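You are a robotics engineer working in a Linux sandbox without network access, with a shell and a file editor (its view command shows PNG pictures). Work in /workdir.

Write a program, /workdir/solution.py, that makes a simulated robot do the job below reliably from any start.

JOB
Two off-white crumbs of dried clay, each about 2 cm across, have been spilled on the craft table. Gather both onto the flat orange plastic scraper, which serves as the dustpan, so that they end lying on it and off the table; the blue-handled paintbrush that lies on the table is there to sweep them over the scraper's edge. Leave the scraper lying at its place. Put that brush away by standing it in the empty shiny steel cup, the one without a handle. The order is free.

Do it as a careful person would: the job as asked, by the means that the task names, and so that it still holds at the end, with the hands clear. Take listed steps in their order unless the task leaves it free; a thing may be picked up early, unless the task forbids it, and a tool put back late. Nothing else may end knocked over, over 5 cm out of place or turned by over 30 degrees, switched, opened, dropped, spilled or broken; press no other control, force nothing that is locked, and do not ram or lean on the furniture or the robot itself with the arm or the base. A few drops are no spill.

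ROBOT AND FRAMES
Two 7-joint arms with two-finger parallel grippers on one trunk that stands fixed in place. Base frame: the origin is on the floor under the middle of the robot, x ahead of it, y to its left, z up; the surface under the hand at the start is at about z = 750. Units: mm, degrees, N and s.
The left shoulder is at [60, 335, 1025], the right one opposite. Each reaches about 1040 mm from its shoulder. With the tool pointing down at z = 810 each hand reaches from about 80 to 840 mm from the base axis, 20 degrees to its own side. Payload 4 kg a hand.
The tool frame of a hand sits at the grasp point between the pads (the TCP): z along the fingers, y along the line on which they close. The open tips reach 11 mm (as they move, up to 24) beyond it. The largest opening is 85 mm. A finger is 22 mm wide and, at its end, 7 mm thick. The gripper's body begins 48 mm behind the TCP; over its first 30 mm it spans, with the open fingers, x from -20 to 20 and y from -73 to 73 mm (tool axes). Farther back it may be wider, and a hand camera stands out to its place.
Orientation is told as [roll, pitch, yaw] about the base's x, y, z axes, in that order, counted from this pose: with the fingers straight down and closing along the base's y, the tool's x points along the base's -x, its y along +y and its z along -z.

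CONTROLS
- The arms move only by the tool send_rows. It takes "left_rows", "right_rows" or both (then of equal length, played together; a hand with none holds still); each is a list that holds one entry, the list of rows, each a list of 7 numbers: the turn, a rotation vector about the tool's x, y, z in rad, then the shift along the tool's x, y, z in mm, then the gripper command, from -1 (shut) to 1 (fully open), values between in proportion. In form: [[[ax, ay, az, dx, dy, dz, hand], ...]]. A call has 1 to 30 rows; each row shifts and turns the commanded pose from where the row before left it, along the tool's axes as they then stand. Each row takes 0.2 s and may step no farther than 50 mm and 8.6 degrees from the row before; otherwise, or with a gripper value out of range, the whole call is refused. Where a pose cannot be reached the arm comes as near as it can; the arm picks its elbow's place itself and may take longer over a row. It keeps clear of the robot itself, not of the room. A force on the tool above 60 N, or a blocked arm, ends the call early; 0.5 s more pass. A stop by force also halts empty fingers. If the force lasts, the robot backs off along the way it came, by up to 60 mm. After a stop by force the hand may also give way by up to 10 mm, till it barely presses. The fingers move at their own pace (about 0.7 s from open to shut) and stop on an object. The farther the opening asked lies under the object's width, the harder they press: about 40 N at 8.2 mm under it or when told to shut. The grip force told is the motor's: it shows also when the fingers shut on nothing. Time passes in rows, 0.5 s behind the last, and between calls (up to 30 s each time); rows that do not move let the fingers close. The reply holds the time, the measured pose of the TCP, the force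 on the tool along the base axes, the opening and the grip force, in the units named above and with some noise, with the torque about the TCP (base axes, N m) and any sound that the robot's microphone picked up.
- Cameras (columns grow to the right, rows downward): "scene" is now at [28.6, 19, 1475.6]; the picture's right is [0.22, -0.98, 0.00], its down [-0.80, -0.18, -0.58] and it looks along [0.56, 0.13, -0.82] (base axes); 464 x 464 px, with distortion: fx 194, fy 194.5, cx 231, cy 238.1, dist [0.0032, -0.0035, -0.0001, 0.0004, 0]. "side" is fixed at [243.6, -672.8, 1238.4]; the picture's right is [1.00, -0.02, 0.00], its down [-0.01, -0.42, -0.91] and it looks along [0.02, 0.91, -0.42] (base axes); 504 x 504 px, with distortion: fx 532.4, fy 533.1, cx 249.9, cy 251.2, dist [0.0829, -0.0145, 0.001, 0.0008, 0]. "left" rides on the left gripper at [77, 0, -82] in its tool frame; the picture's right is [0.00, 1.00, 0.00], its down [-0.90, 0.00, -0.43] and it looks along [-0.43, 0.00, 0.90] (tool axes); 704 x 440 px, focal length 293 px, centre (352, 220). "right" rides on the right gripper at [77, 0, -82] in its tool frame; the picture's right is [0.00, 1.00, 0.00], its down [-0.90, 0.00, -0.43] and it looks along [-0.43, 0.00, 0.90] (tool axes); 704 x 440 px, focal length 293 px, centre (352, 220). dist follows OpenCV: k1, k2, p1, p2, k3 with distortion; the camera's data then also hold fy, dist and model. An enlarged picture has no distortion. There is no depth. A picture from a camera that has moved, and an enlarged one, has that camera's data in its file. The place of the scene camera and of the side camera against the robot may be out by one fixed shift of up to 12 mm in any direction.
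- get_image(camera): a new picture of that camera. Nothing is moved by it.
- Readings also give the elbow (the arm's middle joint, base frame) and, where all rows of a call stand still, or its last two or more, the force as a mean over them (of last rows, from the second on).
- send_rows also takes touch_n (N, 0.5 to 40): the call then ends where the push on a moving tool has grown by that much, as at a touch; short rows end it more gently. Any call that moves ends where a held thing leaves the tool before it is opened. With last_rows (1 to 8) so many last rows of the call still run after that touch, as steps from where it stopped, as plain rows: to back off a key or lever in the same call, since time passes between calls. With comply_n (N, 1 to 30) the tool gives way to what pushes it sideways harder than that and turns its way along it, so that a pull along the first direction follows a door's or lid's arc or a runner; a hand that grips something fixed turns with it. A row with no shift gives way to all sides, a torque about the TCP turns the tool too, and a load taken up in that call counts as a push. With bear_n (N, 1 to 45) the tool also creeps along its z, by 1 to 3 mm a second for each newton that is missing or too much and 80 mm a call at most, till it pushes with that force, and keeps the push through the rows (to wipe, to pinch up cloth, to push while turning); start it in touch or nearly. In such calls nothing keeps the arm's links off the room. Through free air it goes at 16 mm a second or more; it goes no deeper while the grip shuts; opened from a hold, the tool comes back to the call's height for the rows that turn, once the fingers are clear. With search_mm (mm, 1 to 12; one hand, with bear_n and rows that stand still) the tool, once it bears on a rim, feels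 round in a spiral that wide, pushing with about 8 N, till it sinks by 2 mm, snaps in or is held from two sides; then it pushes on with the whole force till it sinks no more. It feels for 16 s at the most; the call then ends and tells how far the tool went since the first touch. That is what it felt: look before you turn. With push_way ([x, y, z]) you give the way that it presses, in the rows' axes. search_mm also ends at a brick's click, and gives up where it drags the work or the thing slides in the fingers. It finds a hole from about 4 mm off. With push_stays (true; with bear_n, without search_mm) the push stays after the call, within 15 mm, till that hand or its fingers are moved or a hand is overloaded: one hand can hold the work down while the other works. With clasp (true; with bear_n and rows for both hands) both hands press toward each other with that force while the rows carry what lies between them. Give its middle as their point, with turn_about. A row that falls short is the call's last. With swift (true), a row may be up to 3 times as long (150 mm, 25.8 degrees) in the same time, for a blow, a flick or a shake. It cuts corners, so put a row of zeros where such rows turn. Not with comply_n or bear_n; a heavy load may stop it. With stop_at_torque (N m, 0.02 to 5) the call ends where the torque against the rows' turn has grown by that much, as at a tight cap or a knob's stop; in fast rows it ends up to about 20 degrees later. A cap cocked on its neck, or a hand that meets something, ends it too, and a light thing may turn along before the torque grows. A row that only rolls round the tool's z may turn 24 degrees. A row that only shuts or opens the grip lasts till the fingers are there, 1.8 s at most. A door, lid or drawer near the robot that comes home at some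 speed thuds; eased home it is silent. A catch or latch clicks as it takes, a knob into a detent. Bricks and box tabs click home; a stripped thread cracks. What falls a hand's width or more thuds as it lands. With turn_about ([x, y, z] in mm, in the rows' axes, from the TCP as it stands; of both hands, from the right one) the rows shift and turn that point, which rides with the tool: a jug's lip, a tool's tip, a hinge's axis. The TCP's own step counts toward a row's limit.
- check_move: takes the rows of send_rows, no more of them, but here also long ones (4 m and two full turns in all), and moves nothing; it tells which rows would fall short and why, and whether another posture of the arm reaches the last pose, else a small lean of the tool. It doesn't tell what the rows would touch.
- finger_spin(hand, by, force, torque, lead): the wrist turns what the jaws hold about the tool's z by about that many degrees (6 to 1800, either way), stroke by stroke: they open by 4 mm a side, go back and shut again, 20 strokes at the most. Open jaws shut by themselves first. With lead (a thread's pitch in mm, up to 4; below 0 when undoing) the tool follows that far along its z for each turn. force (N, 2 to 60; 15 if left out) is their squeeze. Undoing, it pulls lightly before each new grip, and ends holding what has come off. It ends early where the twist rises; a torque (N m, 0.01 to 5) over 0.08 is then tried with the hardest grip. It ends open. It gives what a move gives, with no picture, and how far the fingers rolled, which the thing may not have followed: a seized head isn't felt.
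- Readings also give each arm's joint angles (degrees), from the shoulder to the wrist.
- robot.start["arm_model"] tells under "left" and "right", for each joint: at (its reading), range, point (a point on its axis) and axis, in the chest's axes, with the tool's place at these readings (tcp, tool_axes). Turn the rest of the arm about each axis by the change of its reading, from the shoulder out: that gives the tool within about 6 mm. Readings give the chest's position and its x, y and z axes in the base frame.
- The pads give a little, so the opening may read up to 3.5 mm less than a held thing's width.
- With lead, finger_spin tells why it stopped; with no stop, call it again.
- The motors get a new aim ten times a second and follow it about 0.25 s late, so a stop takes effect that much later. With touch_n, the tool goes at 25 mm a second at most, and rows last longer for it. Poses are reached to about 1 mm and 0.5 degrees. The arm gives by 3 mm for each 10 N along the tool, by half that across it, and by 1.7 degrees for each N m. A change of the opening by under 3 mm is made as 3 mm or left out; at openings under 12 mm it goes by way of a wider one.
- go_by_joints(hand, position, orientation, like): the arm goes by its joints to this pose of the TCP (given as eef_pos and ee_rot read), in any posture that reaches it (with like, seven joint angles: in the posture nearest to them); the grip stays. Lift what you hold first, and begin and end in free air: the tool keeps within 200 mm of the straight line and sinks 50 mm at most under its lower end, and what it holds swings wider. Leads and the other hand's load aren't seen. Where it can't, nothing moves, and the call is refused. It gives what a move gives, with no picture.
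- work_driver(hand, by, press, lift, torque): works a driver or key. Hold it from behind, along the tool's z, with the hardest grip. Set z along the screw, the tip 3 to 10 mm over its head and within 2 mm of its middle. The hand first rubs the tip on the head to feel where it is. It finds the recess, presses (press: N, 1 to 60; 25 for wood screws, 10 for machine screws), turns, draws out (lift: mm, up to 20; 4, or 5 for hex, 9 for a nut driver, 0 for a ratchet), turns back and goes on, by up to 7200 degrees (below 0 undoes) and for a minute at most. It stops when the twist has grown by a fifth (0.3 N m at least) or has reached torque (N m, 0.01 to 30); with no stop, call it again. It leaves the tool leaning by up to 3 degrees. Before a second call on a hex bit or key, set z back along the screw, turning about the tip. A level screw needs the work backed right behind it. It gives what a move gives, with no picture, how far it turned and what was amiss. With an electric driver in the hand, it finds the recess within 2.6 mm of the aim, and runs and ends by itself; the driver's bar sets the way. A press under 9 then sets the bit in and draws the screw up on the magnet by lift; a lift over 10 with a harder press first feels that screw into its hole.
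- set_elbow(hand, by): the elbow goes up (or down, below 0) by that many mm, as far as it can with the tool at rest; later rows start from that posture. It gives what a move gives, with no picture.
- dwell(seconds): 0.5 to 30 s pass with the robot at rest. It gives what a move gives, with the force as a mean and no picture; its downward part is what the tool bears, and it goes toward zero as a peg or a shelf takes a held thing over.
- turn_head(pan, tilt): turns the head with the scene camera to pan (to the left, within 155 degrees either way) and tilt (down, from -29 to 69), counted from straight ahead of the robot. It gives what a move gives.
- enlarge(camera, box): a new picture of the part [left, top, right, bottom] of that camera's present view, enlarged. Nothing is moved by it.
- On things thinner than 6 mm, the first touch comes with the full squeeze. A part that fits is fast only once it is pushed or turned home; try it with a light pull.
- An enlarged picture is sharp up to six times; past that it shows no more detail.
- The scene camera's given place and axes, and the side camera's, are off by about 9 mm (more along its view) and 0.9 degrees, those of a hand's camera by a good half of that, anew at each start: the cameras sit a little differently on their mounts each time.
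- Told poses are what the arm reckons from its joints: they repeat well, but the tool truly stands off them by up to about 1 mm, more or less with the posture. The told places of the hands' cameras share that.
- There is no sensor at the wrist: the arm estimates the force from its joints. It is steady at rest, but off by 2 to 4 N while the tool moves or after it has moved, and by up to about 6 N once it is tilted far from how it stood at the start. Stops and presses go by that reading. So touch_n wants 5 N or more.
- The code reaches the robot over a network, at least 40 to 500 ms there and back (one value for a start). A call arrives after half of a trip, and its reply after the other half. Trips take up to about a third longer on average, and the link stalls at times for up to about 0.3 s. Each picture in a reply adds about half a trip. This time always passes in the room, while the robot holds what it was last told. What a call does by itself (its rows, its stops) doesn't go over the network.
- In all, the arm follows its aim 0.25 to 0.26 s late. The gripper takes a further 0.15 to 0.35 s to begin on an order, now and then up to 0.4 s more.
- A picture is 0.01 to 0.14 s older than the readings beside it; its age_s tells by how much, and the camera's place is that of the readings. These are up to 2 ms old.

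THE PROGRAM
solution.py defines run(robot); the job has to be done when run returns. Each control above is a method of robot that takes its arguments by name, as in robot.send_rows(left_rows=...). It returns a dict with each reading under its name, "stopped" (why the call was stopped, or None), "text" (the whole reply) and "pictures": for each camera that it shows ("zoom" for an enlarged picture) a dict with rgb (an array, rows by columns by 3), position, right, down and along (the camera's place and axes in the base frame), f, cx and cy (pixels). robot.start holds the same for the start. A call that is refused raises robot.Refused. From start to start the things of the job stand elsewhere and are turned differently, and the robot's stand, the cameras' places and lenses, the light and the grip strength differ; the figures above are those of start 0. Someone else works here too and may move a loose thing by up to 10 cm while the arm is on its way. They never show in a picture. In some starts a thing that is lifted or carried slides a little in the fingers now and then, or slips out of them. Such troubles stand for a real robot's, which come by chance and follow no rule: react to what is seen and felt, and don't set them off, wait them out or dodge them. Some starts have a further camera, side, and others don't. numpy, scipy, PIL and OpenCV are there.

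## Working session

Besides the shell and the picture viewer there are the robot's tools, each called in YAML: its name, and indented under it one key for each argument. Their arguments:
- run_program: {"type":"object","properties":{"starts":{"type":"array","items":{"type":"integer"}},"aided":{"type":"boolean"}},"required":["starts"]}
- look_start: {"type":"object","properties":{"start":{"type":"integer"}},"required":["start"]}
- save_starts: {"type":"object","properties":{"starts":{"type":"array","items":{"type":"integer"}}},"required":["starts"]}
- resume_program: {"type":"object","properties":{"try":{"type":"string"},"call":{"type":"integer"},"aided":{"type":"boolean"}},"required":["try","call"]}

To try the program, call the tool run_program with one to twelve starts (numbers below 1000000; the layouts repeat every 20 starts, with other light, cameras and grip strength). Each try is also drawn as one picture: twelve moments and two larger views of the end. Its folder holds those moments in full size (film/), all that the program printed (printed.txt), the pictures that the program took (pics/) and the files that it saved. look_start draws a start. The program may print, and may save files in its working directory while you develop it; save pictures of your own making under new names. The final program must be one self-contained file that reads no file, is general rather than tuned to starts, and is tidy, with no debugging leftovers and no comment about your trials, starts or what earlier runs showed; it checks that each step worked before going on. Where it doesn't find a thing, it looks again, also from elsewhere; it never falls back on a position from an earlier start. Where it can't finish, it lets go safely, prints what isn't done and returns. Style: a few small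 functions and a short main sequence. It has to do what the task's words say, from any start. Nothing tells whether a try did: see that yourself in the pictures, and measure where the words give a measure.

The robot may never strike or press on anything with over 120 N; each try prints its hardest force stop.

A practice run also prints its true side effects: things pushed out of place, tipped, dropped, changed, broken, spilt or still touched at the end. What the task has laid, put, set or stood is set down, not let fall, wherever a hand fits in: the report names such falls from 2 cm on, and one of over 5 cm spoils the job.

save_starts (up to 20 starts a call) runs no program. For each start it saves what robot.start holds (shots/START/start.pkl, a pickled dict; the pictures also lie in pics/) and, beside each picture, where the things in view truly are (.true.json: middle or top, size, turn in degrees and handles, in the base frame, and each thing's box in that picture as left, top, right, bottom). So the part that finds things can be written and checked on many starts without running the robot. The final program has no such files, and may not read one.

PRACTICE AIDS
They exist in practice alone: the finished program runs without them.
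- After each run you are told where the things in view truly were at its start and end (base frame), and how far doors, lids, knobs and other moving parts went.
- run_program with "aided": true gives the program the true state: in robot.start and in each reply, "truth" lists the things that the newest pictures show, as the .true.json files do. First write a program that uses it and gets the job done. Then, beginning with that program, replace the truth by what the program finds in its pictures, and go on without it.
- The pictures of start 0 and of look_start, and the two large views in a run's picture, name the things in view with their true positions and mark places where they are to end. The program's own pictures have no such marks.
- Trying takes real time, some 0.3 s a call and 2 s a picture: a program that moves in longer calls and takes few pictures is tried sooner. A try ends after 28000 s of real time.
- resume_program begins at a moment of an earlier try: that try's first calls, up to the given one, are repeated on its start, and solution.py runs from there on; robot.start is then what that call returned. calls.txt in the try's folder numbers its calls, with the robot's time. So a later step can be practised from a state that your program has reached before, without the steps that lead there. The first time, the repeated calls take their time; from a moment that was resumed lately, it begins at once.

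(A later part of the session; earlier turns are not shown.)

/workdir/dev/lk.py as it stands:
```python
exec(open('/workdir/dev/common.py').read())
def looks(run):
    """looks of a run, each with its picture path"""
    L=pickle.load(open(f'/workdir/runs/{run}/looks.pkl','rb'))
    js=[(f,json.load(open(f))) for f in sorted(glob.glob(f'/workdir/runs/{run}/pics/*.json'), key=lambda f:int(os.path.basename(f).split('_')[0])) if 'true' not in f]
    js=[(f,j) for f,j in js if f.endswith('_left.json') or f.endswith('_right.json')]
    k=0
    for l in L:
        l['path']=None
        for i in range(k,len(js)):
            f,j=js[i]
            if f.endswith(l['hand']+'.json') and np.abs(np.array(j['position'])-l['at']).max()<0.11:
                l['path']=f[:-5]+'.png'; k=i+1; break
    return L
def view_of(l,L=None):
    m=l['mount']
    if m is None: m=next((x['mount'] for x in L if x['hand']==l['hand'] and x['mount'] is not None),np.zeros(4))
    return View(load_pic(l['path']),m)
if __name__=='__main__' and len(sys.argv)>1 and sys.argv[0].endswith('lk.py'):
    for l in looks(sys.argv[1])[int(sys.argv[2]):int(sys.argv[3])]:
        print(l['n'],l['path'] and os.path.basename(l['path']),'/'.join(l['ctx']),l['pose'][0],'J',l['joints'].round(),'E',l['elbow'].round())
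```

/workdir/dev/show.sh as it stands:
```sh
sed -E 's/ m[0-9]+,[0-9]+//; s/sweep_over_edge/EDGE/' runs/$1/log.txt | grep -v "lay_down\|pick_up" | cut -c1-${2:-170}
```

run_program:
  starts: [215,237,257,255,247,256,251,241,254,242,246,277]

```text
start 215: the program ran to its end; ended at 575 s after 398 calls; force stops 0; side effects: none; picture: runs/028_start215/film.png
truly, at the start (base frame, mm): blue paintbrush middle [567.0, 30.0, 754.0], turned 114.0 degrees; clay crumb middle [359.0, -43.0, 757.0], turned -152.0 degrees; orange plastic scraper middle [507.0, -402.0, 751.0], turned -70.0 degrees; clay crumb middle [328.0, -296.0, 756.0], turned 84.0 degrees; steel tool cup middle [570.0, 180.0, 795.0], turned 90.0 degrees; clay berry pot middle [663.0, -278.0, 775.0], turned 170.0 degrees; clay pebble pot middle [669.0, -334.0, 775.0], turned 130.0 degrees; clay flower pot middle [675.0, -390.0, 775.0], turned 90.0 degrees; checked drying tray middle [660.0, -290.0, 754.0], turned 90.0 degrees; unpainted puppy figurine middle [638.0, -500.0, 776.0], turned 100.0 degrees
truly, at the end (base frame, mm): blue paintbrush middle [588.0, 206.0, 837.0], turned 60.0 degrees; clay crumb middle [503.0, -380.0, 759.0], turned 179.0 degrees; orange plastic scraper middle [518.0, -411.0, 751.0], turned -70.0 degrees; clay crumb middle [515.0, -405.0, 759.0], turned 1.0 degrees; steel tool cup middle [570.0, 180.0, 795.0], turned 90.0 degrees; pink needle tool middle [350.0, 599.0, 753.0], turned 90.0 degrees; clear clay press plate middle [568.0, 575.0, 767.0], turned 98.0 degrees; grey work tile middle [600.0, -650.0, 753.0], turned 85.0 degrees; patterned mug middle [570.0, 414.0, 797.0], turned 150.0 degrees; unpainted puppy figurine middle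 [638.0, -500.0, 776.0], turned 100.0 degrees; thick wire coil middle [692.0, 632.0, 755.0], turned 90.0 degrees
truly, parts that move: long-nose pliers handle turns from 0 (shut) to 14 (open) degrees: -0 at the start, -0 to -0 on the way, -0 at the end; spray button slides from 0 (shut) to 4 (open) mm: -0 at the start, -0 to -0 on the way, -0 at the end

start 237: the program ran to its end; ended at 409 s after 212 calls; force stops 0; side effects: none; picture: runs/028_start237/film.png
truly, at the start (base frame, mm): blue paintbrush middle [312.0, -79.0, 754.0], turned -99.0 degrees; clay crumb middle [411.0, -24.0, 757.0], turned -151.0 degrees; orange plastic scraper middle [501.0, -49.0, 751.0], turned -7.0 degrees; clay crumb middle [271.0, -209.0, 756.0], turned 19.0 degrees; steel tool cup middle [460.0, 317.0, 795.0], turned -25.0 degrees; crumpled tissue middle [632.0, 176.0, 760.0]; peach clay ball middle [612.0, 310.0, 765.0]; white clay disc middle [648.0, 233.0, 754.0]; small wire coil middle [614.0, 308.0, 755.0], turned 90.0 degrees; clay berry pot middle [613.0, -228.0, 775.0], turned 170.0 degrees; clay pebble pot middle [619.0, -284.0, 775.0], turned 130.0 degrees; checked drying tray middle [610.0, -240.0, 754.0], turned 90.0 degrees; black saucepan middle [755.0, -21.0, 817.0], turned -36.0 degrees; red clay punch middle [628.0, 366.0, 763.0], turned 90.0 degrees; white tile middle [688.0, 22.0, 755.0], turned 93.0 degrees; yellow clay punch middle [623.0, 378.0, 763.0], turned 90.0 degrees
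truly, at the end (base frame, mm): blue paintbrush middle [461.0, 338.0, 825.0], turned 90.0 degrees; clay crumb middle [492.0, -48.0, 759.0], turned 30.0 degrees; orange plastic scraper middle [498.0, -48.0, 751.0], turned -6.0 degrees; clay crumb middle [463.0, -48.0, 758.0], turned -151.0 degrees; steel tool cup middle [460.0, 317.0, 795.0], turned -25.0 degrees; pink needle tool middle [300.0, 649.0, 753.0], turned 90.0 degrees; clear clay press plate middle [518.0, 625.0, 767.0], turned 98.0 degrees; grey work tile middle [550.0, -600.0, 753.0], turned 85.0 degrees; patterned mug middle [520.0, 463.0, 797.0], turned 150.0 degrees; unpainted puppy figurine middle [588.0, -450.0, 776.0], turned 100.0 degrees; thick wire coil middle [642.0, 682.0, 755.0], turned 90.0 degrees; sealed white clay pack middle [632.0, 519.0, 757.0]; white paint tube middle [540.0, 898.0, 751.0], turned 85.0 degrees; sky blue paint tube middle [579.0, 898.0, 751.0], turned 85.0 degrees
truly, parts that move: long-nose pliers handle turns from 0 (shut) to 14 (open) degrees: -0 at the start, -0 to -0 on the way, -0 at the end; spray button slides from 0 (shut) to 4 (open) mm: -0 at the start, -0 to -0 on the way, -0 at the end

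start 257: the program ran to its end; ended at 296 s after 188 calls; force stops 0; side effects: none; picture: runs/028_start257/film.png
truly, at the start (base frame, mm): blue paintbrush middle [312.0, -79.0, 754.0], turned -99.0 degrees; clay crumb middle [411.0, -24.0, 757.0], turned -151.0 degrees; orange plastic scraper middle [501.0, -48.0, 751.0], turned -7.0 degrees; clay crumb middle [271.0, -209.0, 756.0], turned 19.0 degrees; steel tool cup middle [460.0, 317.0, 795.0], turned -25.0 degrees; clay berry pot middle [613.0, -228.0, 775.0], turned 170.0 degrees; checked drying tray middle [610.0, -240.0, 754.0], turned 90.0 degrees; clay pebble pot middle [619.0, -284.0, 775.0], turned 130.0 degrees; clay flower pot middle [625.0, -340.0, 775.0], turned 90.0 degrees; black saucepan middle [755.0, -21.0, 817.0], turned -36.0 degrees; unpainted puppy figurine middle [588.0, -450.0, 776.0], turned 100.0 degrees; crumpled tissue middle [632.0, 176.0, 760.0]; peach clay ball middle [612.0, 311.0, 765.0]; white tile middle [688.0, 22.0, 755.0], turned 93.0 degrees; small wire coil middle [614.0, 308.0, 755.0], turned 90.0 degrees; white clay disc middle [648.0, 233.0, 754.0]
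truly, at the end (base frame, mm): blue paintbrush middle [455.0, 337.0, 825.0], turned 103.0 degrees; clay crumb middle [508.0, -49.0, 759.0], turned -131.0 degrees; orange plastic scraper middle [505.0, -50.0, 751.0], turned -7.0 degrees; clay crumb middle [471.0, -45.0, 758.0], turned -125.0 degrees; steel tool cup middle [460.0, 317.0, 795.0], turned -25.0 degrees; pink needle tool middle [300.0, 649.0, 753.0], turned 90.0 degrees; clear clay press plate middle [518.0, 625.0, 767.0], turned 98.0 degrees; grey work tile middle [550.0, -600.0, 753.0], turned 85.0 degrees; patterned mug middle [520.0, 464.0, 797.0], turned 150.0 degrees; unpainted puppy figurine middle [588.0, -450.0, 776.0], turned 100.0 degrees; thick wire coil middle [642.0, 682.0, 755.0], turned 90.0 degrees; sealed white clay pack middle [631.0, 520.0, 757.0]; white paint tube middle [540.0, 898.0, 751.0], turned 85.0 degrees; sky blue paint tube middle [579.0, 898.0, 751.0], turned 85.0 degrees
truly, parts that move: long-nose pliers handle turns from 0 (shut) to 14 (open) degrees: -0 at the start, -0 to -0 on the way, -0 at the end

start 255: the program ran to its end; ended at 476 s after 324 calls; force stops 0; side effects: none; picture: runs/028_start255/film.png
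truly, at the start (base frame, mm): blue paintbrush middle [567.0, 30.0, 754.0], turned 114.0 degrees; clay crumb middle [359.0, -43.0, 757.0], turned -152.0 degrees; orange plastic scraper middle [507.0, -402.0, 751.0], turned -70.0 degrees; clay crumb middle [328.0, -296.0, 756.0], turned 84.0 degrees; steel tool cup middle [570.0, 180.0, 795.0], turned 90.0 degrees; crumpled tissue middle [682.0, 126.0, 760.0]; clay pebble pot middle [669.0, -334.0, 775.0], turned 130.0 degrees; clay berry pot middle [663.0, -278.0, 775.0], turned 170.0 degrees; clay flower pot middle [675.0, -390.0, 775.0], turned 90.0 degrees; unpainted puppy figurine middle [638.0, -500.0, 776.0], turned 100.0 degrees; checked drying tray middle [660.0, -290.0, 754.0], turned 90.0 degrees; peach clay ball middle [662.0, 261.0, 765.0]; white clay disc middle [698.0, 183.0, 754.0]; black saucepan middle [805.0, -71.0, 817.0], turned -36.0 degrees
truly, at the end (base frame, mm): blue paintbrush middle [579.0, 199.0, 825.0], turned 64.0 degrees; clay crumb middle [508.0, -382.0, 759.0], turned -178.0 degrees; orange plastic scraper middle [514.0, -407.0, 751.0], turned -72.0 degrees; clay crumb middle [513.0, -400.0, 758.0], turned -13.0 degrees; steel tool cup middle [570.0, 180.0, 795.0], turned 90.0 degrees; pink needle tool middle [350.0, 599.0, 753.0], turned 90.0 degrees; clear clay press plate middle [568.0, 575.0, 767.0], turned 98.0 degrees; grey work tile middle [600.0, -650.0, 753.0], turned 85.0 degrees; patterned mug middle [570.0, 414.0, 797.0], turned 150.0 degrees; unpainted puppy figurine middle [638.0, -500.0, 776.0], turned 100.0 degrees; thick wire coil middle [692.0, 632.0, 755.0], turned 90.0 degrees
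truly, parts that move: long-nose pliers handle turns from 0 (shut) to 14 (open) degrees: -0 at the start, -0 to -0 on the way, -0 at the end; round-nose pliers handle turns from 0 (shut) to 17 (open) degrees: -0 at the start, -0 to -0 on the way, -0 at the end; spray button slides from 0 (shut) to 4 (open) mm: -0 at the start, -0 to -0 on the way, -0 at the end

start 247: the program ran to its end; ended at 315 s after 196 calls; force stops 0; side effects: none; picture: runs/028_start247/film.png
truly, at the start (base frame, mm): blue paintbrush middle [599.0, -56.0, 754.0], turned 59.0 degrees; clay crumb middle [385.0, -55.0, 757.0], turned -112.0 degrees; orange plastic scraper middle [591.0, -246.0, 751.0], turned -78.0 degrees; clay crumb middle [346.0, 53.0, 756.0], turned -60.0 degrees; steel tool cup middle [555.0, 167.0, 795.0], turned 133.0 degrees; clay berry pot middle [713.0, -278.0, 775.0], turned 170.0 degrees; clay pebble pot middle [719.0, -334.0, 775.0], turned 130.0 degrees; checked drying tray middle [710.0, -290.0, 754.0], turned 90.0 degrees; clay flower pot middle [725.0, -390.0, 775.0], turned 90.0 degrees; patterned mug middle [620.0, 414.0, 797.0], turned 150.0 degrees; unpainted puppy figurine middle [688.0, -500.0, 776.0], turned 100.0 degrees; peach clay ball middle [712.0, 261.0, 765.0]
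truly, at the end (base frame, mm): blue paintbrush middle [554.0, 146.0, 825.0], turned -104.0 degrees; clay crumb middle [593.0, -240.0, 759.0], turned 126.0 degrees; orange plastic scraper middle [592.0, -246.0, 751.0], turned -77.0 degrees; clay crumb middle [584.0, -221.0, 759.0], turned 119.0 degrees; steel tool cup middle [555.0, 167.0, 795.0], turned 133.0 degrees; pink needle tool middle [400.0, 599.0, 753.0], turned 90.0 degrees; clear clay press plate middle [618.0, 575.0, 767.0], turned 98.0 degrees; grey work tile middle [650.0, -650.0, 753.0], turned 85.0 degrees; patterned mug middle [620.0, 414.0, 797.0], turned 150.0 degrees; unpainted puppy figurine middle [688.0, -500.0, 776.0], turned 100.0 degrees
truly, parts that move: long-nose pliers handle turns from 0 (shut) to 14 (open) degrees: -0 at the start, -0 to -0 on the way, -0 at the end; spray button slides from 0 (shut) to 4 (open) mm: -0 at the start, -0 to -0 on the way, -0 at the end

start 256: the program ran to its end; ended at 712 s after 474 calls; force stops 0; side effects: none; picture: runs/028_start256/film.png
truly, at the start (base frame, mm): blue paintbrush middle [390.0, 1.0, 754.0], turned 105.0 degrees; clay crumb middle [553.0, -270.0, 757.0], turned -112.0 degrees; orange plastic scraper middle [559.0, -65.0, 751.0], turned 171.0 degrees; clay crumb middle [250.0, -142.0, 756.0], turned -167.0 degrees; steel tool cup middle [485.0, 56.0, 795.0], turned 56.0 degrees; peach clay ball middle [662.0, 211.0, 765.0]; patterned mug middle [570.0, 364.0, 797.0], turned 150.0 degrees; small wire coil middle [664.0, 208.0, 755.0], turned 90.0 degrees; crumpled tissue middle [682.0, 76.0, 760.0]; clay berry pot middle [663.0, -328.0, 775.0], turned 170.0 degrees; white clay disc middle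 [698.0, 133.0, 754.0]; clay pebble pot middle [669.0, -384.0, 775.0], turned 130.0 degrees; red clay punch middle [677.0, 267.0, 763.0], turned 90.0 degrees; checked drying tray middle [660.0, -340.0, 754.0], turned 90.0 degrees; yellow clay punch middle [672.0, 278.0, 763.0], turned 90.0 degrees; small clear box middle [675.0, 272.0, 759.0], turned 125.0 degrees
truly, at the end (base frame, mm): blue paintbrush middle [603.0, 41.0, 837.0], turned -31.0 degrees; clay crumb middle [566.0, -64.0, 759.0], turned -130.0 degrees; orange plastic scraper middle [556.0, -65.0, 751.0], turned 171.0 degrees; clay crumb middle [589.0, -65.0, 758.0], turned 67.0 degrees; steel tool cup middle [574.0, 55.0, 795.0], turned 55.0 degrees; pink needle tool middle [350.0, 549.0, 753.0], turned 90.0 degrees; clear clay press plate middle [568.0, 525.0, 767.0], turned 98.0 degrees; grey work tile middle [600.0, -700.0, 753.0], turned 85.0 degrees; unpainted puppy figurine middle [638.0, -550.0, 776.0], turned 100.0 degrees; white paint tube middle [590.0, 798.0, 751.0], turned 85.0 degrees; sky blue paint tube middle [629.0, 798.0, 751.0], turned 85.0 degrees; patterned mug middle [570.0, 364.0, 797.0], turned 150.0 degrees; thick wire coil middle [692.0, 582.0, 755.0], turned 90.0 degrees
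truly, parts that move: long-nose pliers handle turns from 0 (shut) to 14 (open) degrees: -0 at the start, -0 to -0 on the way, -0 at the end; spray button slides from 0 (shut) to 4 (open) mm: -0 at the start, -0 to -0 on the way, -0 at the end

start 251: the program ran to its end; ended at 311 s after 171 calls; force stops 0; side effects: none; picture: runs/028_start251/film.png
truly, at the start (base frame, mm): blue paintbrush middle [323.0, 84.0, 754.0], turned 101.0 degrees; clay crumb middle [436.0, -118.0, 757.0], turned 171.0 degrees; orange plastic scraper middle [505.0, -215.0, 751.0], turned 3.0 degrees; clay crumb middle [481.0, -331.0, 756.0], turned 11.0 degrees; steel tool cup middle [552.0, 0.0, 795.0], turned 94.0 degrees; clay berry pot middle [663.0, -328.0, 775.0], turned 170.0 degrees; clay pebble pot middle [669.0, -384.0, 775.0], turned 130.0 degrees; checked drying tray middle [660.0, -340.0, 754.0], turned 90.0 degrees; clay flower pot middle [675.0, -440.0, 775.0], turned 90.0 degrees; peach clay ball middle [662.0, 211.0, 765.0]; crumpled tissue middle [682.0, 76.0, 760.0]; small wire coil middle [664.0, 208.0, 755.0], turned 90.0 degrees; unpainted puppy figurine middle [638.0, -550.0, 776.0], turned 100.0 degrees; patterned mug middle [570.0, 364.0, 797.0], turned 150.0 degrees; white clay disc middle [698.0, 133.0, 754.0]; red clay punch middle [677.0, 267.0, 763.0], turned 90.0 degrees
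truly, at the end (base frame, mm): blue paintbrush middle [575.0, -22.0, 837.0], turned -45.0 degrees; clay crumb middle [501.0, -213.0, 759.0], turned 29.0 degrees; orange plastic scraper middle [508.0, -215.0, 751.0], turned 3.0 degrees; clay crumb middle [477.0, -213.0, 758.0], turned -145.0 degrees; steel tool cup middle [552.0, 0.0, 795.0], turned 94.0 degrees; pink needle tool middle [350.0, 549.0, 753.0], turned 90.0 degrees; clear clay press plate middle [568.0, 525.0, 767.0], turned 98.0 degrees; grey work tile middle [600.0, -700.0, 753.0], turned 85.0 degrees; unpainted puppy figurine middle [638.0, -550.0, 776.0], turned 100.0 degrees; white paint tube middle [590.0, 798.0, 751.0], turned 85.0 degrees; white paint cap middle [590.0, 847.0, 757.0], turned 85.0 degrees; sky blue paint tube middle [629.0, 798.0, 751.0], turned 85.0 degrees; patterned mug middle [570.0, 364.0, 797.0], turned 150.0 degrees; sky blue paint cap middle [629.0, 847.0, 757.0], turned 85.0 degrees; thick wire coil middle [692.0, 582.0, 755.0], turned 90.0 degrees
truly, parts that move: spray button slides from 0 (shut) to 4 (open) mm: -0 at the start, -0 to -0 on the way, -0 at the end

start 241: the program ran to its end; ended at 315 s after 199 calls; force stops 0; side effects: none; picture: runs/028_start241/film.png
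truly, at the start (base frame, mm): blue paintbrush middle [482.0, -93.0, 754.0], turned 81.0 degrees; clay crumb middle [327.0, 33.0, 757.0], turned -106.0 degrees; orange plastic scraper middle [318.0, -196.0, 751.0], turned 87.0 degrees; clay crumb middle [376.0, -63.0, 756.0], turned 173.0 degrees; steel tool cup middle [509.0, 185.0, 795.0], turned 128.0 degrees; patterned mug middle [570.0, 364.0, 797.0], turned 150.0 degrees; peach clay ball middle [662.0, 211.0, 765.0]; small wire coil middle [664.0, 208.0, 755.0], turned 90.0 degrees; crumpled tissue middle [682.0, 76.0, 760.0]; red clay punch middle [677.0, 267.0, 763.0], turned 90.0 degrees; yellow clay punch middle [672.0, 278.0, 763.0], turned 90.0 degrees; small clear box middle [675.0, 272.0, 759.0], turned 125.0 degrees; white clay disc middle [698.0, 133.0, 754.0]; clay berry pot middle [663.0, -328.0, 775.0], turned 170.0 degrees
truly, at the end (base frame, mm): blue paintbrush middle [496.0, 203.0, 825.0], turned 118.0 degrees; clay crumb middle [311.0, -230.0, 759.0], turned 143.0 degrees; orange plastic scraper middle [317.0, -197.0, 751.0], turned 87.0 degrees; clay crumb middle [319.0, -203.0, 758.0], turned 155.0 degrees; steel tool cup middle [509.0, 186.0, 795.0], turned 129.0 degrees; pink needle tool middle [350.0, 549.0, 753.0], turned 90.0 degrees; clear clay press plate middle [568.0, 525.0, 767.0], turned 98.0 degrees; grey work tile middle [600.0, -700.0, 753.0], turned 85.0 degrees; unpainted puppy figurine middle [638.0, -550.0, 776.0], turned 100.0 degrees; white paint tube middle [590.0, 798.0, 751.0], turned 85.0 degrees; white paint cap middle [590.0, 847.0, 757.0], turned 85.0 degrees; sky blue paint tube middle [629.0, 798.0, 751.0], turned 85.0 degrees; patterned mug middle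 [570.0, 364.0, 797.0], turned 150.0 degrees; sky blue paint cap middle [629.0, 847.0, 757.0], turned 85.0 degrees; thick wire coil middle [692.0, 582.0, 755.0], turned 90.0 degrees
truly, parts that move: long-nose pliers handle turns from 0 (shut) to 14 (open) degrees: -0 at the start, -0 to -0 on the way, -0 at the end

start 254: the program ran to its end; ended at 275 s after 190 calls; force stops 0; side effects: none; picture: runs/028_start254/film.png
truly, at the start (base frame, mm): blue paintbrush middle [345.0, 95.0, 754.0], turned 123.0 degrees; clay crumb middle [333.0, -60.0, 757.0], turned 142.0 degrees; orange plastic scraper middle [529.0, -231.0, 751.0], turned 88.0 degrees; clay crumb middle [531.0, -343.0, 756.0], turned -6.0 degrees; steel tool cup middle [582.0, 200.0, 795.0], turned 104.0 degrees; patterned mug middle [620.0, 364.0, 797.0], turned 150.0 degrees
truly, at the end (base frame, mm): blue paintbrush middle [602.0, 196.0, 825.0], turned -15.0 degrees; clay crumb middle [530.0, -266.0, 759.0], turned -136.0 degrees; orange plastic scraper middle [531.0, -231.0, 751.0], turned 89.0 degrees; clay crumb middle [528.0, -238.0, 758.0], turned -39.0 degrees; steel tool cup middle [582.0, 200.0, 795.0], turned 104.0 degrees; pink needle tool middle [400.0, 549.0, 753.0], turned 90.0 degrees; clear clay press plate middle [618.0, 525.0, 767.0], turned 98.0 degrees; grey work tile middle [650.0, -700.0, 753.0], turned 85.0 degrees; unpainted puppy figurine middle [688.0, -550.0, 776.0], turned 100.0 degrees; white paint tube middle [640.0, 798.0, 751.0], turned 85.0 degrees
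truly, parts that move: long-nose pliers handle turns from 0 (shut) to 14 (open) degrees: -0 at the start, -0 to -0 on the way, -0 at the end

start 242: the program ran to its end; ended at 774 s after 475 calls; force stops 0; side effects: none; picture: runs/028_start242/film.png
truly, at the start (base frame, mm): blue paintbrush middle [576.0, 43.0, 754.0], turned 101.0 degrees; clay crumb middle [309.0, 91.0, 757.0], turned 108.0 degrees; orange plastic scraper middle [380.0, -281.0, 751.0], turned -41.0 degrees; clay crumb middle [351.0, 143.0, 756.0], turned -150.0 degrees; steel tool cup middle [505.0, 199.0, 795.0], turned -3.0 degrees; clay berry pot middle [663.0, -228.0, 775.0], turned 170.0 degrees; patterned mug middle [570.0, 463.0, 797.0], turned 150.0 degrees; peach clay ball middle [662.0, 310.0, 765.0]; checked drying tray middle [660.0, -240.0, 754.0], turned 90.0 degrees; clay pebble pot middle [669.0, -284.0, 775.0], turned 130.0 degrees; small wire coil middle [664.0, 308.0, 755.0], turned 90.0 degrees; crumpled tissue middle [682.0, 176.0, 760.0]
truly, at the end (base frame, mm): blue paintbrush middle [512.0, 220.0, 825.0], turned 74.0 degrees; clay crumb middle [410.0, -305.0, 759.0], turned 17.0 degrees; orange plastic scraper middle [402.0, -298.0, 751.0], turned -40.0 degrees; clay crumb middle [378.0, -276.0, 758.0], turned -40.0 degrees; steel tool cup middle [505.0, 200.0, 795.0], turned -4.0 degrees; pink needle tool middle [350.0, 649.0, 753.0], turned 90.0 degrees; clear clay press plate middle [568.0, 625.0, 767.0], turned 98.0 degrees; grey work tile middle [600.0, -600.0, 753.0], turned 85.0 degrees; patterned mug middle [570.0, 463.0, 797.0], turned 150.0 degrees; unpainted puppy figurine middle [638.0, -450.0, 776.0], turned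 100.0 degrees; thick wire coil middle [692.0, 682.0, 755.0], turned 90.0 degrees
truly, parts that move: long-nose pliers handle turns from 0 (shut) to 14 (open) degrees: -0 at the start, -0 to -0 on the way, -0 at the end; spray button slides from 0 (shut) to 4 (open) mm: -0 at the start, -0 to -0 on the way, -0 at the end

start 246: the program ran to its end; ended at 414 s after 269 calls; force stops 0; side effects: none; picture: runs/028_start246/film.png
truly, at the start (base frame, mm): blue paintbrush middle [366.0, 219.0, 754.0], turned 97.0 degrees; clay crumb middle [238.0, 38.0, 757.0], turned 176.0 degrees; orange plastic scraper middle [278.0, -201.0, 751.0], turned -18.0 degrees; clay crumb middle [268.0, 128.0, 756.0], turned 148.0 degrees; steel tool cup middle [475.0, 248.0, 795.0], turned 131.0 degrees; patterned mug middle [520.0, 413.0, 797.0], turned 150.0 degrees; black saucepan middle [755.0, -71.0, 817.0], turned -36.0 degrees; clay berry pot middle [613.0, -278.0, 775.0], turned 170.0 degrees; white tile middle [688.0, -28.0, 755.0], turned 93.0 degrees; checked drying tray middle [610.0, -290.0, 754.0], turned 90.0 degrees; yellow clay punch middle [623.0, 328.0, 763.0], turned 90.0 degrees; peach clay ball middle [612.0, 260.0, 765.0]; red clay punch middle [628.0, 316.0, 763.0], turned 90.0 degrees; small clear box middle [625.0, 322.0, 759.0], turned 125.0 degrees; clay pebble pot middle [619.0, -334.0, 775.0], turned 130.0 degrees; crumpled tissue middle [632.0, 126.0, 760.0]
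truly, at the end (base frame, mm): blue paintbrush middle [481.0, 280.0, 837.0], turned 76.0 degrees; clay crumb middle [280.0, -203.0, 759.0], turned -141.0 degrees; orange plastic scraper middle [288.0, -206.0, 751.0], turned -15.0 degrees; clay crumb middle [258.0, -199.0, 758.0], turned -44.0 degrees; steel tool cup middle [475.0, 249.0, 795.0], turned 131.0 degrees; pink needle tool middle [300.0, 599.0, 753.0], turned 90.0 degrees; clear clay press plate middle [518.0, 575.0, 767.0], turned 98.0 degrees; grey work tile middle [550.0, -650.0, 753.0], turned 85.0 degrees; unpainted puppy figurine middle [588.0, -500.0, 776.0], turned 100.0 degrees; patterned mug middle [520.0, 413.0, 797.0], turned 150.0 degrees; white paint tube middle [540.0, 848.0, 751.0], turned 85.0 degrees; thick wire coil middle [642.0, 632.0, 755.0], turned 90.0 degrees; sky blue paint tube middle [579.0, 848.0, 751.0], turned 85.0 degrees; sealed white clay pack middle [632.0, 469.0, 757.0]; cobalt paint tube middle [618.0, 848.0, 751.0], turned 85.0 degrees
truly, parts that move: long-nose pliers handle turns from 0 (shut) to 14 (open) degrees: -0 at the start, -0 to -0 on the way, -0 at the end

start 277: the program ran to its end; ended at 507 s after 337 calls; force stops 0; side effects: none; picture: runs/028_start277/film.png
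truly, at the start (base frame, mm): blue paintbrush middle [312.0, -79.0, 754.0], turned -99.0 degrees; clay crumb middle [411.0, -24.0, 757.0], turned -151.0 degrees; orange plastic scraper middle [501.0, -48.0, 751.0], turned -7.0 degrees; clay crumb middle [271.0, -209.0, 756.0], turned 19.0 degrees; steel tool cup middle [460.0, 317.0, 795.0], turned -25.0 degrees; clay berry pot middle [613.0, -228.0, 775.0], turned 170.0 degrees; checked drying tray middle [610.0, -240.0, 754.0], turned 90.0 degrees; clay pebble pot middle [619.0, -284.0, 775.0], turned 130.0 degrees; crumpled tissue middle [632.0, 176.0, 760.0]; peach clay ball middle [612.0, 311.0, 765.0]; clay flower pot middle [625.0, -340.0, 775.0], turned 90.0 degrees; white clay disc middle [648.0, 233.0, 754.0]; small wire coil middle [614.0, 308.0, 755.0], turned 90.0 degrees; patterned mug middle [520.0, 464.0, 797.0], turned 150.0 degrees; red clay punch middle [627.0, 366.0, 763.0], turned 90.0 degrees; black saucepan middle [755.0, -21.0, 817.0], turned -36.0 degrees
truly, at the end (base frame, mm): blue paintbrush middle [455.0, 337.0, 825.0], turned 103.0 degrees; clay crumb middle [495.0, -52.0, 759.0], turned -129.0 degrees; orange plastic scraper middle [501.0, -52.0, 751.0], turned -5.0 degrees; clay crumb middle [472.0, -43.0, 759.0], turned -140.0 degrees; steel tool cup middle [460.0, 317.0, 795.0], turned -25.0 degrees; pink needle tool middle [300.0, 649.0, 753.0], turned 90.0 degrees; clear clay press plate middle [518.0, 625.0, 767.0], turned 98.0 degrees; grey work tile middle [550.0, -600.0, 753.0], turned 85.0 degrees; patterned mug middle [520.0, 464.0, 797.0], turned 150.0 degrees; unpainted puppy figurine middle [588.0, -450.0, 776.0], turned 100.0 degrees; thick wire coil middle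 [642.0, 682.0, 755.0], turned 90.0 degrees; sealed white clay pack middle [631.0, 520.0, 757.0]; white paint tube middle [540.0, 898.0, 751.0], turned 85.0 degrees; sky blue paint tube middle [579.0, 898.0, 751.0], turned 85.0 degrees
truly, parts that move: long-nose pliers handle turns from 0 (shut) to 14 (open) degrees: -0 at the start, -0 to -0 on the way, -0 at the end
```

```bash
cd /workdir; cat dev/sim3.out; cat runs/028_*/printed.txt | sort | uniq -c | head; sh dev/show.sh 028_start242 130 | grep -v VARIANT
```

```text
187 190 soft 0 slides 47 swaps 3 roll35 23
207 False 0.9s no hand can take the
324 False 61.4s (r 63/0)[r]..E77.there is no clear wa
374 False 3.4s <l -6,69>no hand can take the
 40 #13 survey True (-255,297) (-253,231)
 77 #27 free_brush c25 l [-42.3  -7.9]  (-255,297) (-253,231)
114 #52 sweep l 306,89>311,60 s1 r0  (-255,299) (-230,210)
125 #60 sweep l 310,59>332,-36 s1 r0  (-255,299) (-150,152)
135 #68 sweep l 331,-36>332,-144 s1 r0  (-255,299) (-80,71)
145 #76 sweep l 330,-143>326,-235 s1 r0  (-248,303) (-22,-1)
150 #79 EDGE c72 l 325,-234>355,-258 s-1 r0  (-256,296) (-22,-1)
178 #97 EDGE c69 l 330,-234>360,-259 s-1 r0  (-244,313) (10,4)
215 #126 sweep l 357,-257>380,-279 s-1 r0  (-242,315) (42,1)
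230 #134 sweep l 350,143>332,36 s1 r0  (-189,222) (42,1)
240 #142 sweep l 335,36>332,-72 s1 r0  (-122,138) (42,1)
251 #150 sweep l 336,-70>332,-180 s1 r0  (-55,52) (42,1)
260 #158 sweep l 336,-179>330,-241 s1 r0  (-18,3) (43,-0)
289 #176 EDGE c86 l 331,-240>357,-263 s1 r-18  (-19,-5) (44,0)
351 #215 EDGE c59 l 328,-249>359,-267 s-1 r0  (38,-26) (41,1)
391 #244 sweep l 368,-302>374,-331 s1 r-30 tip  (57,-45) (45,1)
401 #252 sweep l 369,-329>363,-358 s1 r-30  (69,-69) (45,-1)
416 #260 sweep l 362,-354>296,-288 s1 r30  (-26,-55) (45,-1)
428 #268 sweep l 297,-289>332,-245 s-1 r0  (-23,-3) (45,-1)
458 #285 EDGE c65 l 331,-244>364,-267 s-1 r0 !! the left arm was stopped: it fell short
504 #304 look_for [0]  (-8,-4) (-16,18)
504 #304 survey True (-8,-4) (-16,18)
516 #309 sweep l 352,-263>304,-250 s-1 r0 tip  (-9,-4) (-17,19)
557 #338 sweep l 353,-265>303,-265 s-1 r0 tip  (-44,-36) (-18,19)
563 #341 sweep l 362,-241>346,-253 s1 r0  (-40,-38) (-16,16)
572 #349 sweep l 362,-239>348,-247 s1 r0  (-40,-39) (-22,1)
604 #367 EDGE c94 l 349,-246>377,-273 s-1 r18  (-46,-38) (16,6)
636 #391 sweep l 386,-270>412,-300 s-1 r30  (-41,-34) (21,7)
648 #399 sweep l 311,-266>268,-291 s1 r0  (-60,-76) (21,7)
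659 #407 sweep l 386,-271>412,-302 s-1 r30  (-66,-74) (59,-1)
673 #415 sweep l 271,-282>351,-252 s-1 r0  (-18,2) (59,-1)
702 #433 EDGE c128 l 353,-251>379,-274 s-1 r35  (13,0) (59,-1)
705 #436 look_for [0, 1]  (17,2) (60,0)
764 #471 stand_brush l True 
774 #475 end; elbow off 143
```

```bash
cd /workdir && sh dev/show.sh 028_start215 130 | grep -v VARIANT; echo;  sh dev/show.sh 028_start256 130 | grep -v VARIANT
```

```text
 37 #13 survey True (-341,-17) (-113,-132)
 85 #40 sweep l 329,-295>374,-288 s-1 r0  (-341,-17) (-108,-88)
 90 #43 sweep l 372,-285>484,-336 s-1 r30  (-341,-17) (-110,-93)
 98 #51 sweep l 366,-285>394,-295 s-1 r30  (-341,-17) (-95,-75)
107 #59 sweep l 388,-292>484,-336 s-1 r30  (-340,-11) (-26,-1)
114 #62 EDGE c119 l 478,-333>494,-373 s1 r-35  (-342,-15) (-29,4)
141 #80 EDGE c103 l 484,-329>496,-374 s1 r-35  (-343,-16) (-22,-5)
194 #119 EDGE c173 l 479,-340>498,-375 s1 r-35  (-345,-15) (-17,1)
246 #158 EDGE c107 l 488,-344>498,-376 s1 r-35  (-346,-16) (-21,1)
299 #197 EDGE c109 l 487,-341>500,-377 s1 r-35  (-349,-19) (-18,-4)
353 #236 EDGE c139 l 486,-347>502,-379 s1 r-35  (-350,-22) (19,2)
385 #265 sweep l 506,-380>512,-402 s1 r-30  (-349,-21) (41,1)
397 #273 sweep l 360,-41>374,-144 s1 r0  (-249,-46) (41,1)
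406 #281 sweep l 370,-144>410,-252 s1 r0  (-133,-44) (41,1)
413 #284 sweep l 411,-252>490,-342 s-1 r30  (-137,-48) (41,1)
422 #292 sweep l 406,-250>490,-342 s-1 r30  (-28,3) (42,-1)
430 #295 EDGE c107 l 489,-335>501,-378 s1 r-35  (-28,6) (40,1)
456 #313 EDGE c139 l 494,-335>504,-380 s1 r-35  (-24,3) (39,2)
508 #352 EDGE c151 l 495,-343>506,-382 s1 r-35  (15,-5) (39,1)
517 #357 look_for [0, 1]  (14,-4) (44,0)
567 #394 stand_brush l True 
574 #398 end; elbow off 132

 36 #13 survey True (22,204) (340,125)
 80 #32 shift_scraper c12 l [-69.1  11.3]  (-44,203) (273,122)
110 #54 find_cup !! the cup is not where it was
207 #94 survey True (-43,202) (273,118)
254 #124 sweep r 553,-268>482,-180 s-1 r-30  (40,123) (273,118)
271 #135 sweep r 483,-178>554,-108 s-1 r0  (-25,47) (274,111)
283 #146 sweep r 558,-111>561,-65 s-1 r0  (-20,1) (273,116)
317 #167 EDGE c242 r 559,-66>523,-59 s-1 r0  (18,2) (273,118)
351 #199 sweep r 524,-62>501,-56 s-1 r0  (42,-2) (273,119)
363 #207 sweep r 253,-138>374,-108 s1 r30  (42,-2) (160,67)
372 #215 sweep r 373,-104>446,-108 s1 r0  (42,-2) (89,57)
380 #223 sweep r 445,-105>560,-117 s1 r0  (38,-2) (-25,46)
392 #234 sweep r 559,-113>563,-67 s-1 r0  (44,-7) (-20,1)
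403 #245 sweep r 559,-67>608,-80 s1 r-30  (40,-2) (-66,10)
410 #251 sweep r 606,-83>564,-67 s-1 r-30 tip  (40,-2) (-65,9)
448 #283 sweep r 605,-83>564,-67 s-1 r-30 tip  (42,-2) (-23,5)
481 #304 EDGE c167 r 564,-72>526,-61 s-1 r0  (40,-1) (48,26)
513 #333 sweep r 491,-82>518,-108 s1 r0 tip  (39,-2) (22,51)
522 #341 sweep r 511,-111>559,-115 s1 r0  (38,-2) (-25,49)
536 #352 sweep r 560,-115>560,-165 s1 r0  (38,-2) (-33,99)
562 #370 shift_scraper c12 l [-37.3 -14.4]  (38,-2) (-62,80)
578 #380 sweep r 557,-165>542,-139 s-1 r0  (38,-2) (-47,55)
591 #391 sweep r 544,-140>528,-82 s-1 r0  (41,-2) (-24,-1)
626 #412 EDGE c89 r 530,-82>489,-76 s-1 r0  (41,-1) (16,-5)
653 #430 shift_scraper c12 l [98.   8.8]  (41,-1) (16,-5)
654 #433 look_for [0, 1]  (39,1) (17,-4)
704 #470 stand_brush r True 
712 #474 end; elbow off 111
```

```bash
cd /workdir; cat dev/fail.py; sed -n 62,82p runs/028_start215/calls.txt | cut -c1-220
```

```text
# crops of the looks given as run:n with detections; args run:n[,n..]
exec(open('/workdir/dev/lk.py').read())
out=[]
for a in sys.argv[1:]:
    run,ns=a.split(':'); L=looks(run)
    for n in map(int,ns.split(',')):
        l=[x for x in L if x['n']<=n][-1]; view=view_of(l,L); im=cv2.imread(l['path'])
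        found=see_crumbs(view,lambda g:g[...,0]>l['front']+2,0.5)
        T=[np.array(l['truth'][k]['centre']) for k in('clay crumb20','clay crumb17') if k in l['truth']]
        for s,p in found:
            u=view.pixel(p).astype(int); cv2.putText(im,'%.1f'%s,(int(u[0])-10,int(u[1])+4),0,.4,(0,0,255),1)
        for c in l['crumbs']: u=view.pixel(at_height(c,757.)).astype(int); cv2.circle(im,(int(u[0]),int(u[1])),26,(0,200,0),1)
        im=im[40:290,190:510].copy(); cv2.putText(im,'%s #%d %s'%(run[4:],l['n'],l['ctx'][-1][:12]),(2,12),0,.42,(255,0,0),1); out.append(im)
while len(out)%4: out.append(out[0]*0)
cv2.imwrite('/workdir/dev/m1.png',np.vstack([np.hstack(out[i:i+4]) for i in range(0,len(out),4)]))
62 113.6 s get_image
63 114.3 s check_move
64 115.3 s send_rows
65 115.4 s get_image
66 118.0 s send_rows
67 118.2 s check_move
68 121.6 s send_rows
69 121.7 s get_image
70 123.0 s send_rows
71 125.8 s send_rows
72 127.4 s send_rows
73 127.5 s check_move
74 129.0 s send_rows
75 130.8 s send_rows
76 132.9 s send_rows
77 133.9 s send_rows
78 135.7 s send_rows
79 141.4 s go_by_joints
80 141.5 s get_image
81 142.3 s check_move
82 145.1 s send_rows
```

View /workdir/start0/pics/000_side.png

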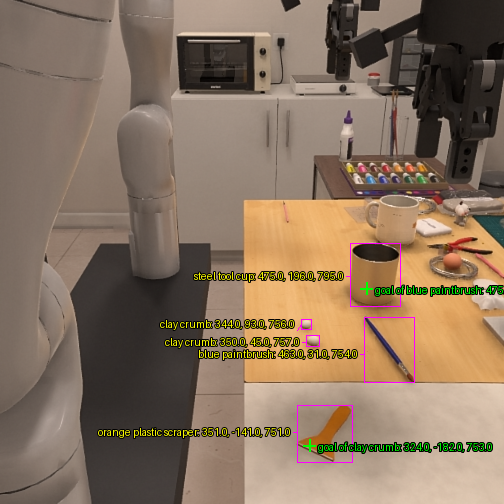

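```bash
cd /workdir && ls start0/pics shots/0 shots/0/pics; grep -il goal -r start0 shots/0 | head; python - <<'E'
import json,glob
for f in glob.glob('shots/0/pics/*side*.true.json'):
    d=json.load(open(f))
    for t in (d if isinstance(d,list) else d.get('things',d)):
        if isinstance(t,dict) and any(k in t.get('name','') for k in('scraper','crumb','cup','brush')): print(t)
E
```

```text
shots/0:
pics
start.pkl

shots/0/pics:
000_left.json
000_left.png
000_left.true.json
000_right.json
000_right.png
000_right.true.json
000_scene.json
000_scene.png
000_scene.true.json
000_side.json
000_side.png
000_side.true.json

start0/pics:
000_left.json
000_left.png
000_right.json
000_right.png
000_scene.json
000_scene.png
000_side.json
000_side.png
{'name': 'blue paintbrush', 'centre': [463.0, 31.0, 754.0], 'size': [175.0, 9.0, 8.0], 'yaw': -80.0, 'tilt': 1, 'foot_top_z': [749.0, 759.0], 'box': [364, 317, 414, 382]}
{'name': 'clay crumb', 'centre': [350.0, 45.0, 757.0], 'size': [20.0, 19.0, 14.0], 'yaw': -141.0, 'tilt': 0, 'foot_top_z': [750.0, 764.0], 'box': [306, 335, 319, 346]}
{'name': 'orange plastic scraper', 'centre': [351.0, -141.0, 751.0], 'size': [97.0, 48.0, 2.0], 'yaw': 57.0, 'tilt': 0, 'foot_top_z': [750.0, 752.0], 'box': [297, 405, 352, 462]}
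{'name': 'clay crumb', 'centre': [344.0, 93.0, 756.0], 'size': [17.0, 17.0, 12.0], 'yaw': -99.0, 'tilt': 1, 'foot_top_z': [750.0, 762.0], 'box': [301, 319, 311, 329]}
{'name': 'steel tool cup', 'centre': [475.0, 196.0, 795.0], 'size': [82.0, 80.0, 90.0], 'yaw': -116.0, 'tilt': 0, 'foot_top_z': [750.0, 840.0], 'box': [350, 243, 400, 306]}
```

View /workdir/runs/028_start251/film.png

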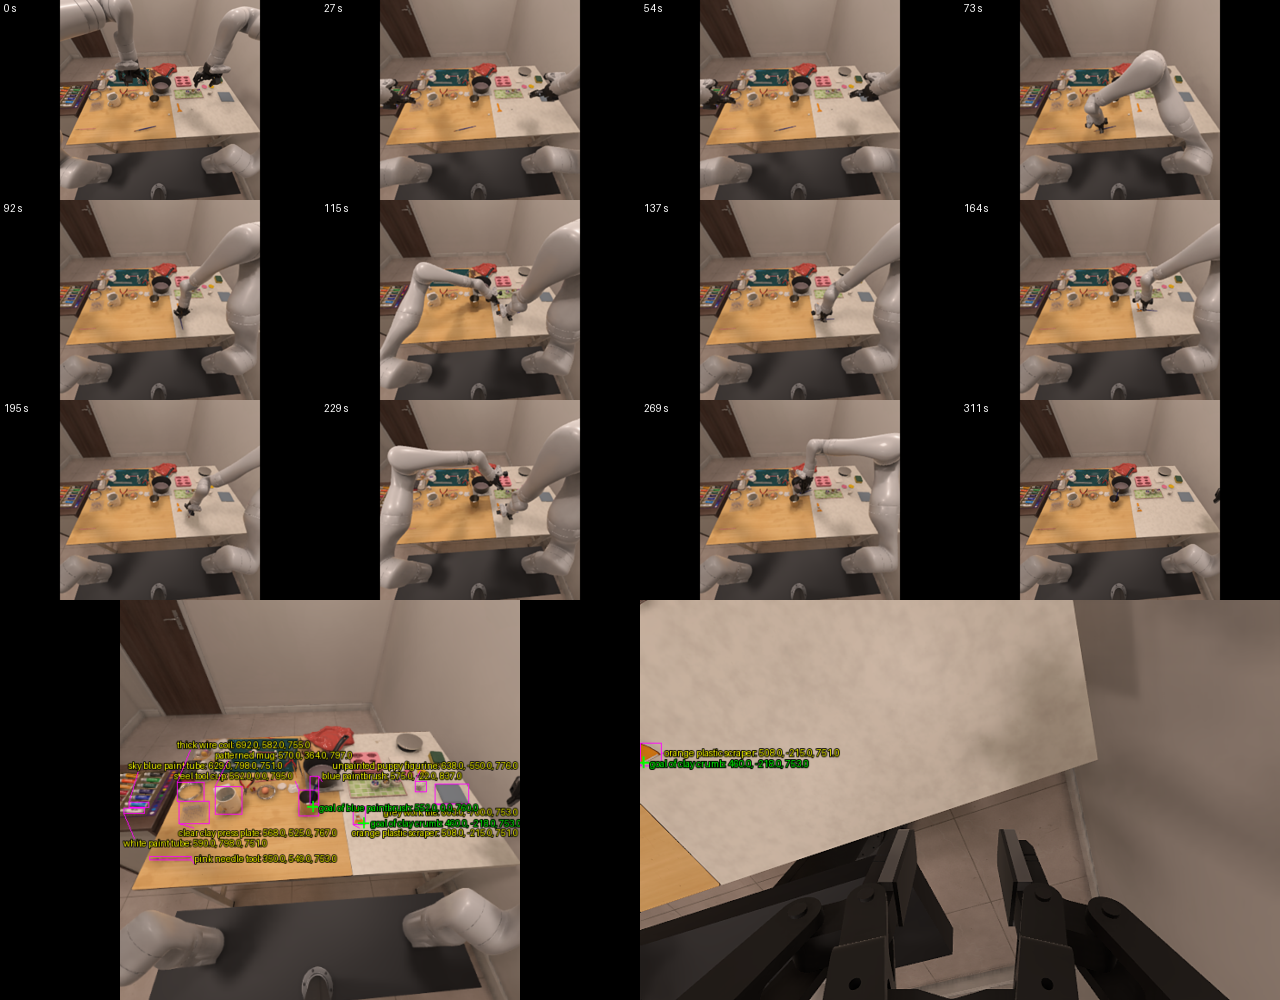

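```bash
cd /workdir; cat > dev/es.py <<'E'
import re,glob,sys,collections
R=collections.defaultdict(list)
for pat in sys.argv[1:]:
  for f in sorted(glob.glob('/workdir/runs/%s*/log.txt'%pat)):
    L=open(f).read().split('\n'); prev=None; var=None
    for l in L:
        if 'VARIANT' in l: var=l.split('VARIANT')[1].strip()
        c=re.findall(r'\((-?\d+),(-?\d+)\)',l.split('|')[0])
        c=[(int(a),int(b)) for a,b in c]
        if 'sweep_over_edge' in l and var is not None:
            roll=abs(int(re.search(r' r(-?\d+)',l.split('>')[1]).group(1)))
            if len(c)==2 and prev:
                i=min((0,1),key=lambda i:abs(prev[i][0]+18)+abs(prev[i][1]))
                R[roll,var].append((f.split('start')[1].split('/')[0],i,c[i],prev[1-i][0]>3 and abs(prev[1-i][1])<15))
            else: R[roll,var].append((f.split('start')[1].split('/')[0],-1,(-99,-99),0))
            var=None
        if len(c)==2: prev=c
for k in sorted(R):
    ok=lambda c: c[0]>3 and abs(c[1])<(20 if c[0]<14 else 12 if c[0]<24 else 7)
    print(k,sum(ok(r[2]) for r in R[k]),len(R[k]))
    print('   bad',' '.join('%s:%d%s%s'%(r[0],r[1],'b'*r[3],r[2]) for r in R[k] if not ok(r[2])).replace(', ',','))
    print('   ok',' '.join('%d%s'%(r[1],r[2]) for r in R[k] if ok(r[2])).replace(', ',','))
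E
python dev/es.py 027 028
```

```text
(0, 'e') 7 12
   bad 211:-1(-99,-99) 242:0b(38,-26) 242:-1(-99,-99) 246:0(-17,-4) 256:1b(48,26)
   ok 1(13,-11) 0(18,2) 1(10,-1) 1(10,4) 0(19,-10) 0(18,2) 1(16,-5)
(18, 'e') 15 20
   bad 201:1b(23,-12) 211:0(33,36) 211:0(39,14) 211:0(31,19) 242:0b(-19,-5)
   ok 0(18,-9) 1(13,-2) 1(16,1) 0(11,0) 0(16,-2) 1(14,6) 1(13,-2) 0(18,-4) 1(16,6) 1(13,-2) 0(18,7) 1(15,5) 1(14,-3) 0(13,0) 1(20,5)
(35, 'e') 25 40
   bad 201:1b(29,30) 207:0(3,2) 207:0(36,-25) 237:0b(-20,4) 237:0b(-20,-4) 215:1(-22,-5) 215:1(-17,1) 215:1(-21,1) 215:1(-18,-4) 215:0b(-24,3) 247:1b(2,0) 255:1(-23,7) 255:0b(29,-31) 277:0(-19,-1) 277:1b(41,29)
   ok 0(14,4) 0(22,-4) 1(8,-5) 1(10,-3) 1(19,7) 0(9,-4) 0(23,0) 1(14,7) 0(13,-3) 1(11,-8) 0(20,4) 1(19,2) 0(15,-5) 0(16,2) 1(13,-2) 0(13,3) 1(19,2) 0(13,0) 0(13,-5) 1(21,-1) 1(14,6) 0(22,1) 0(20,-3) 1(12,1) 0(20,-1)
```

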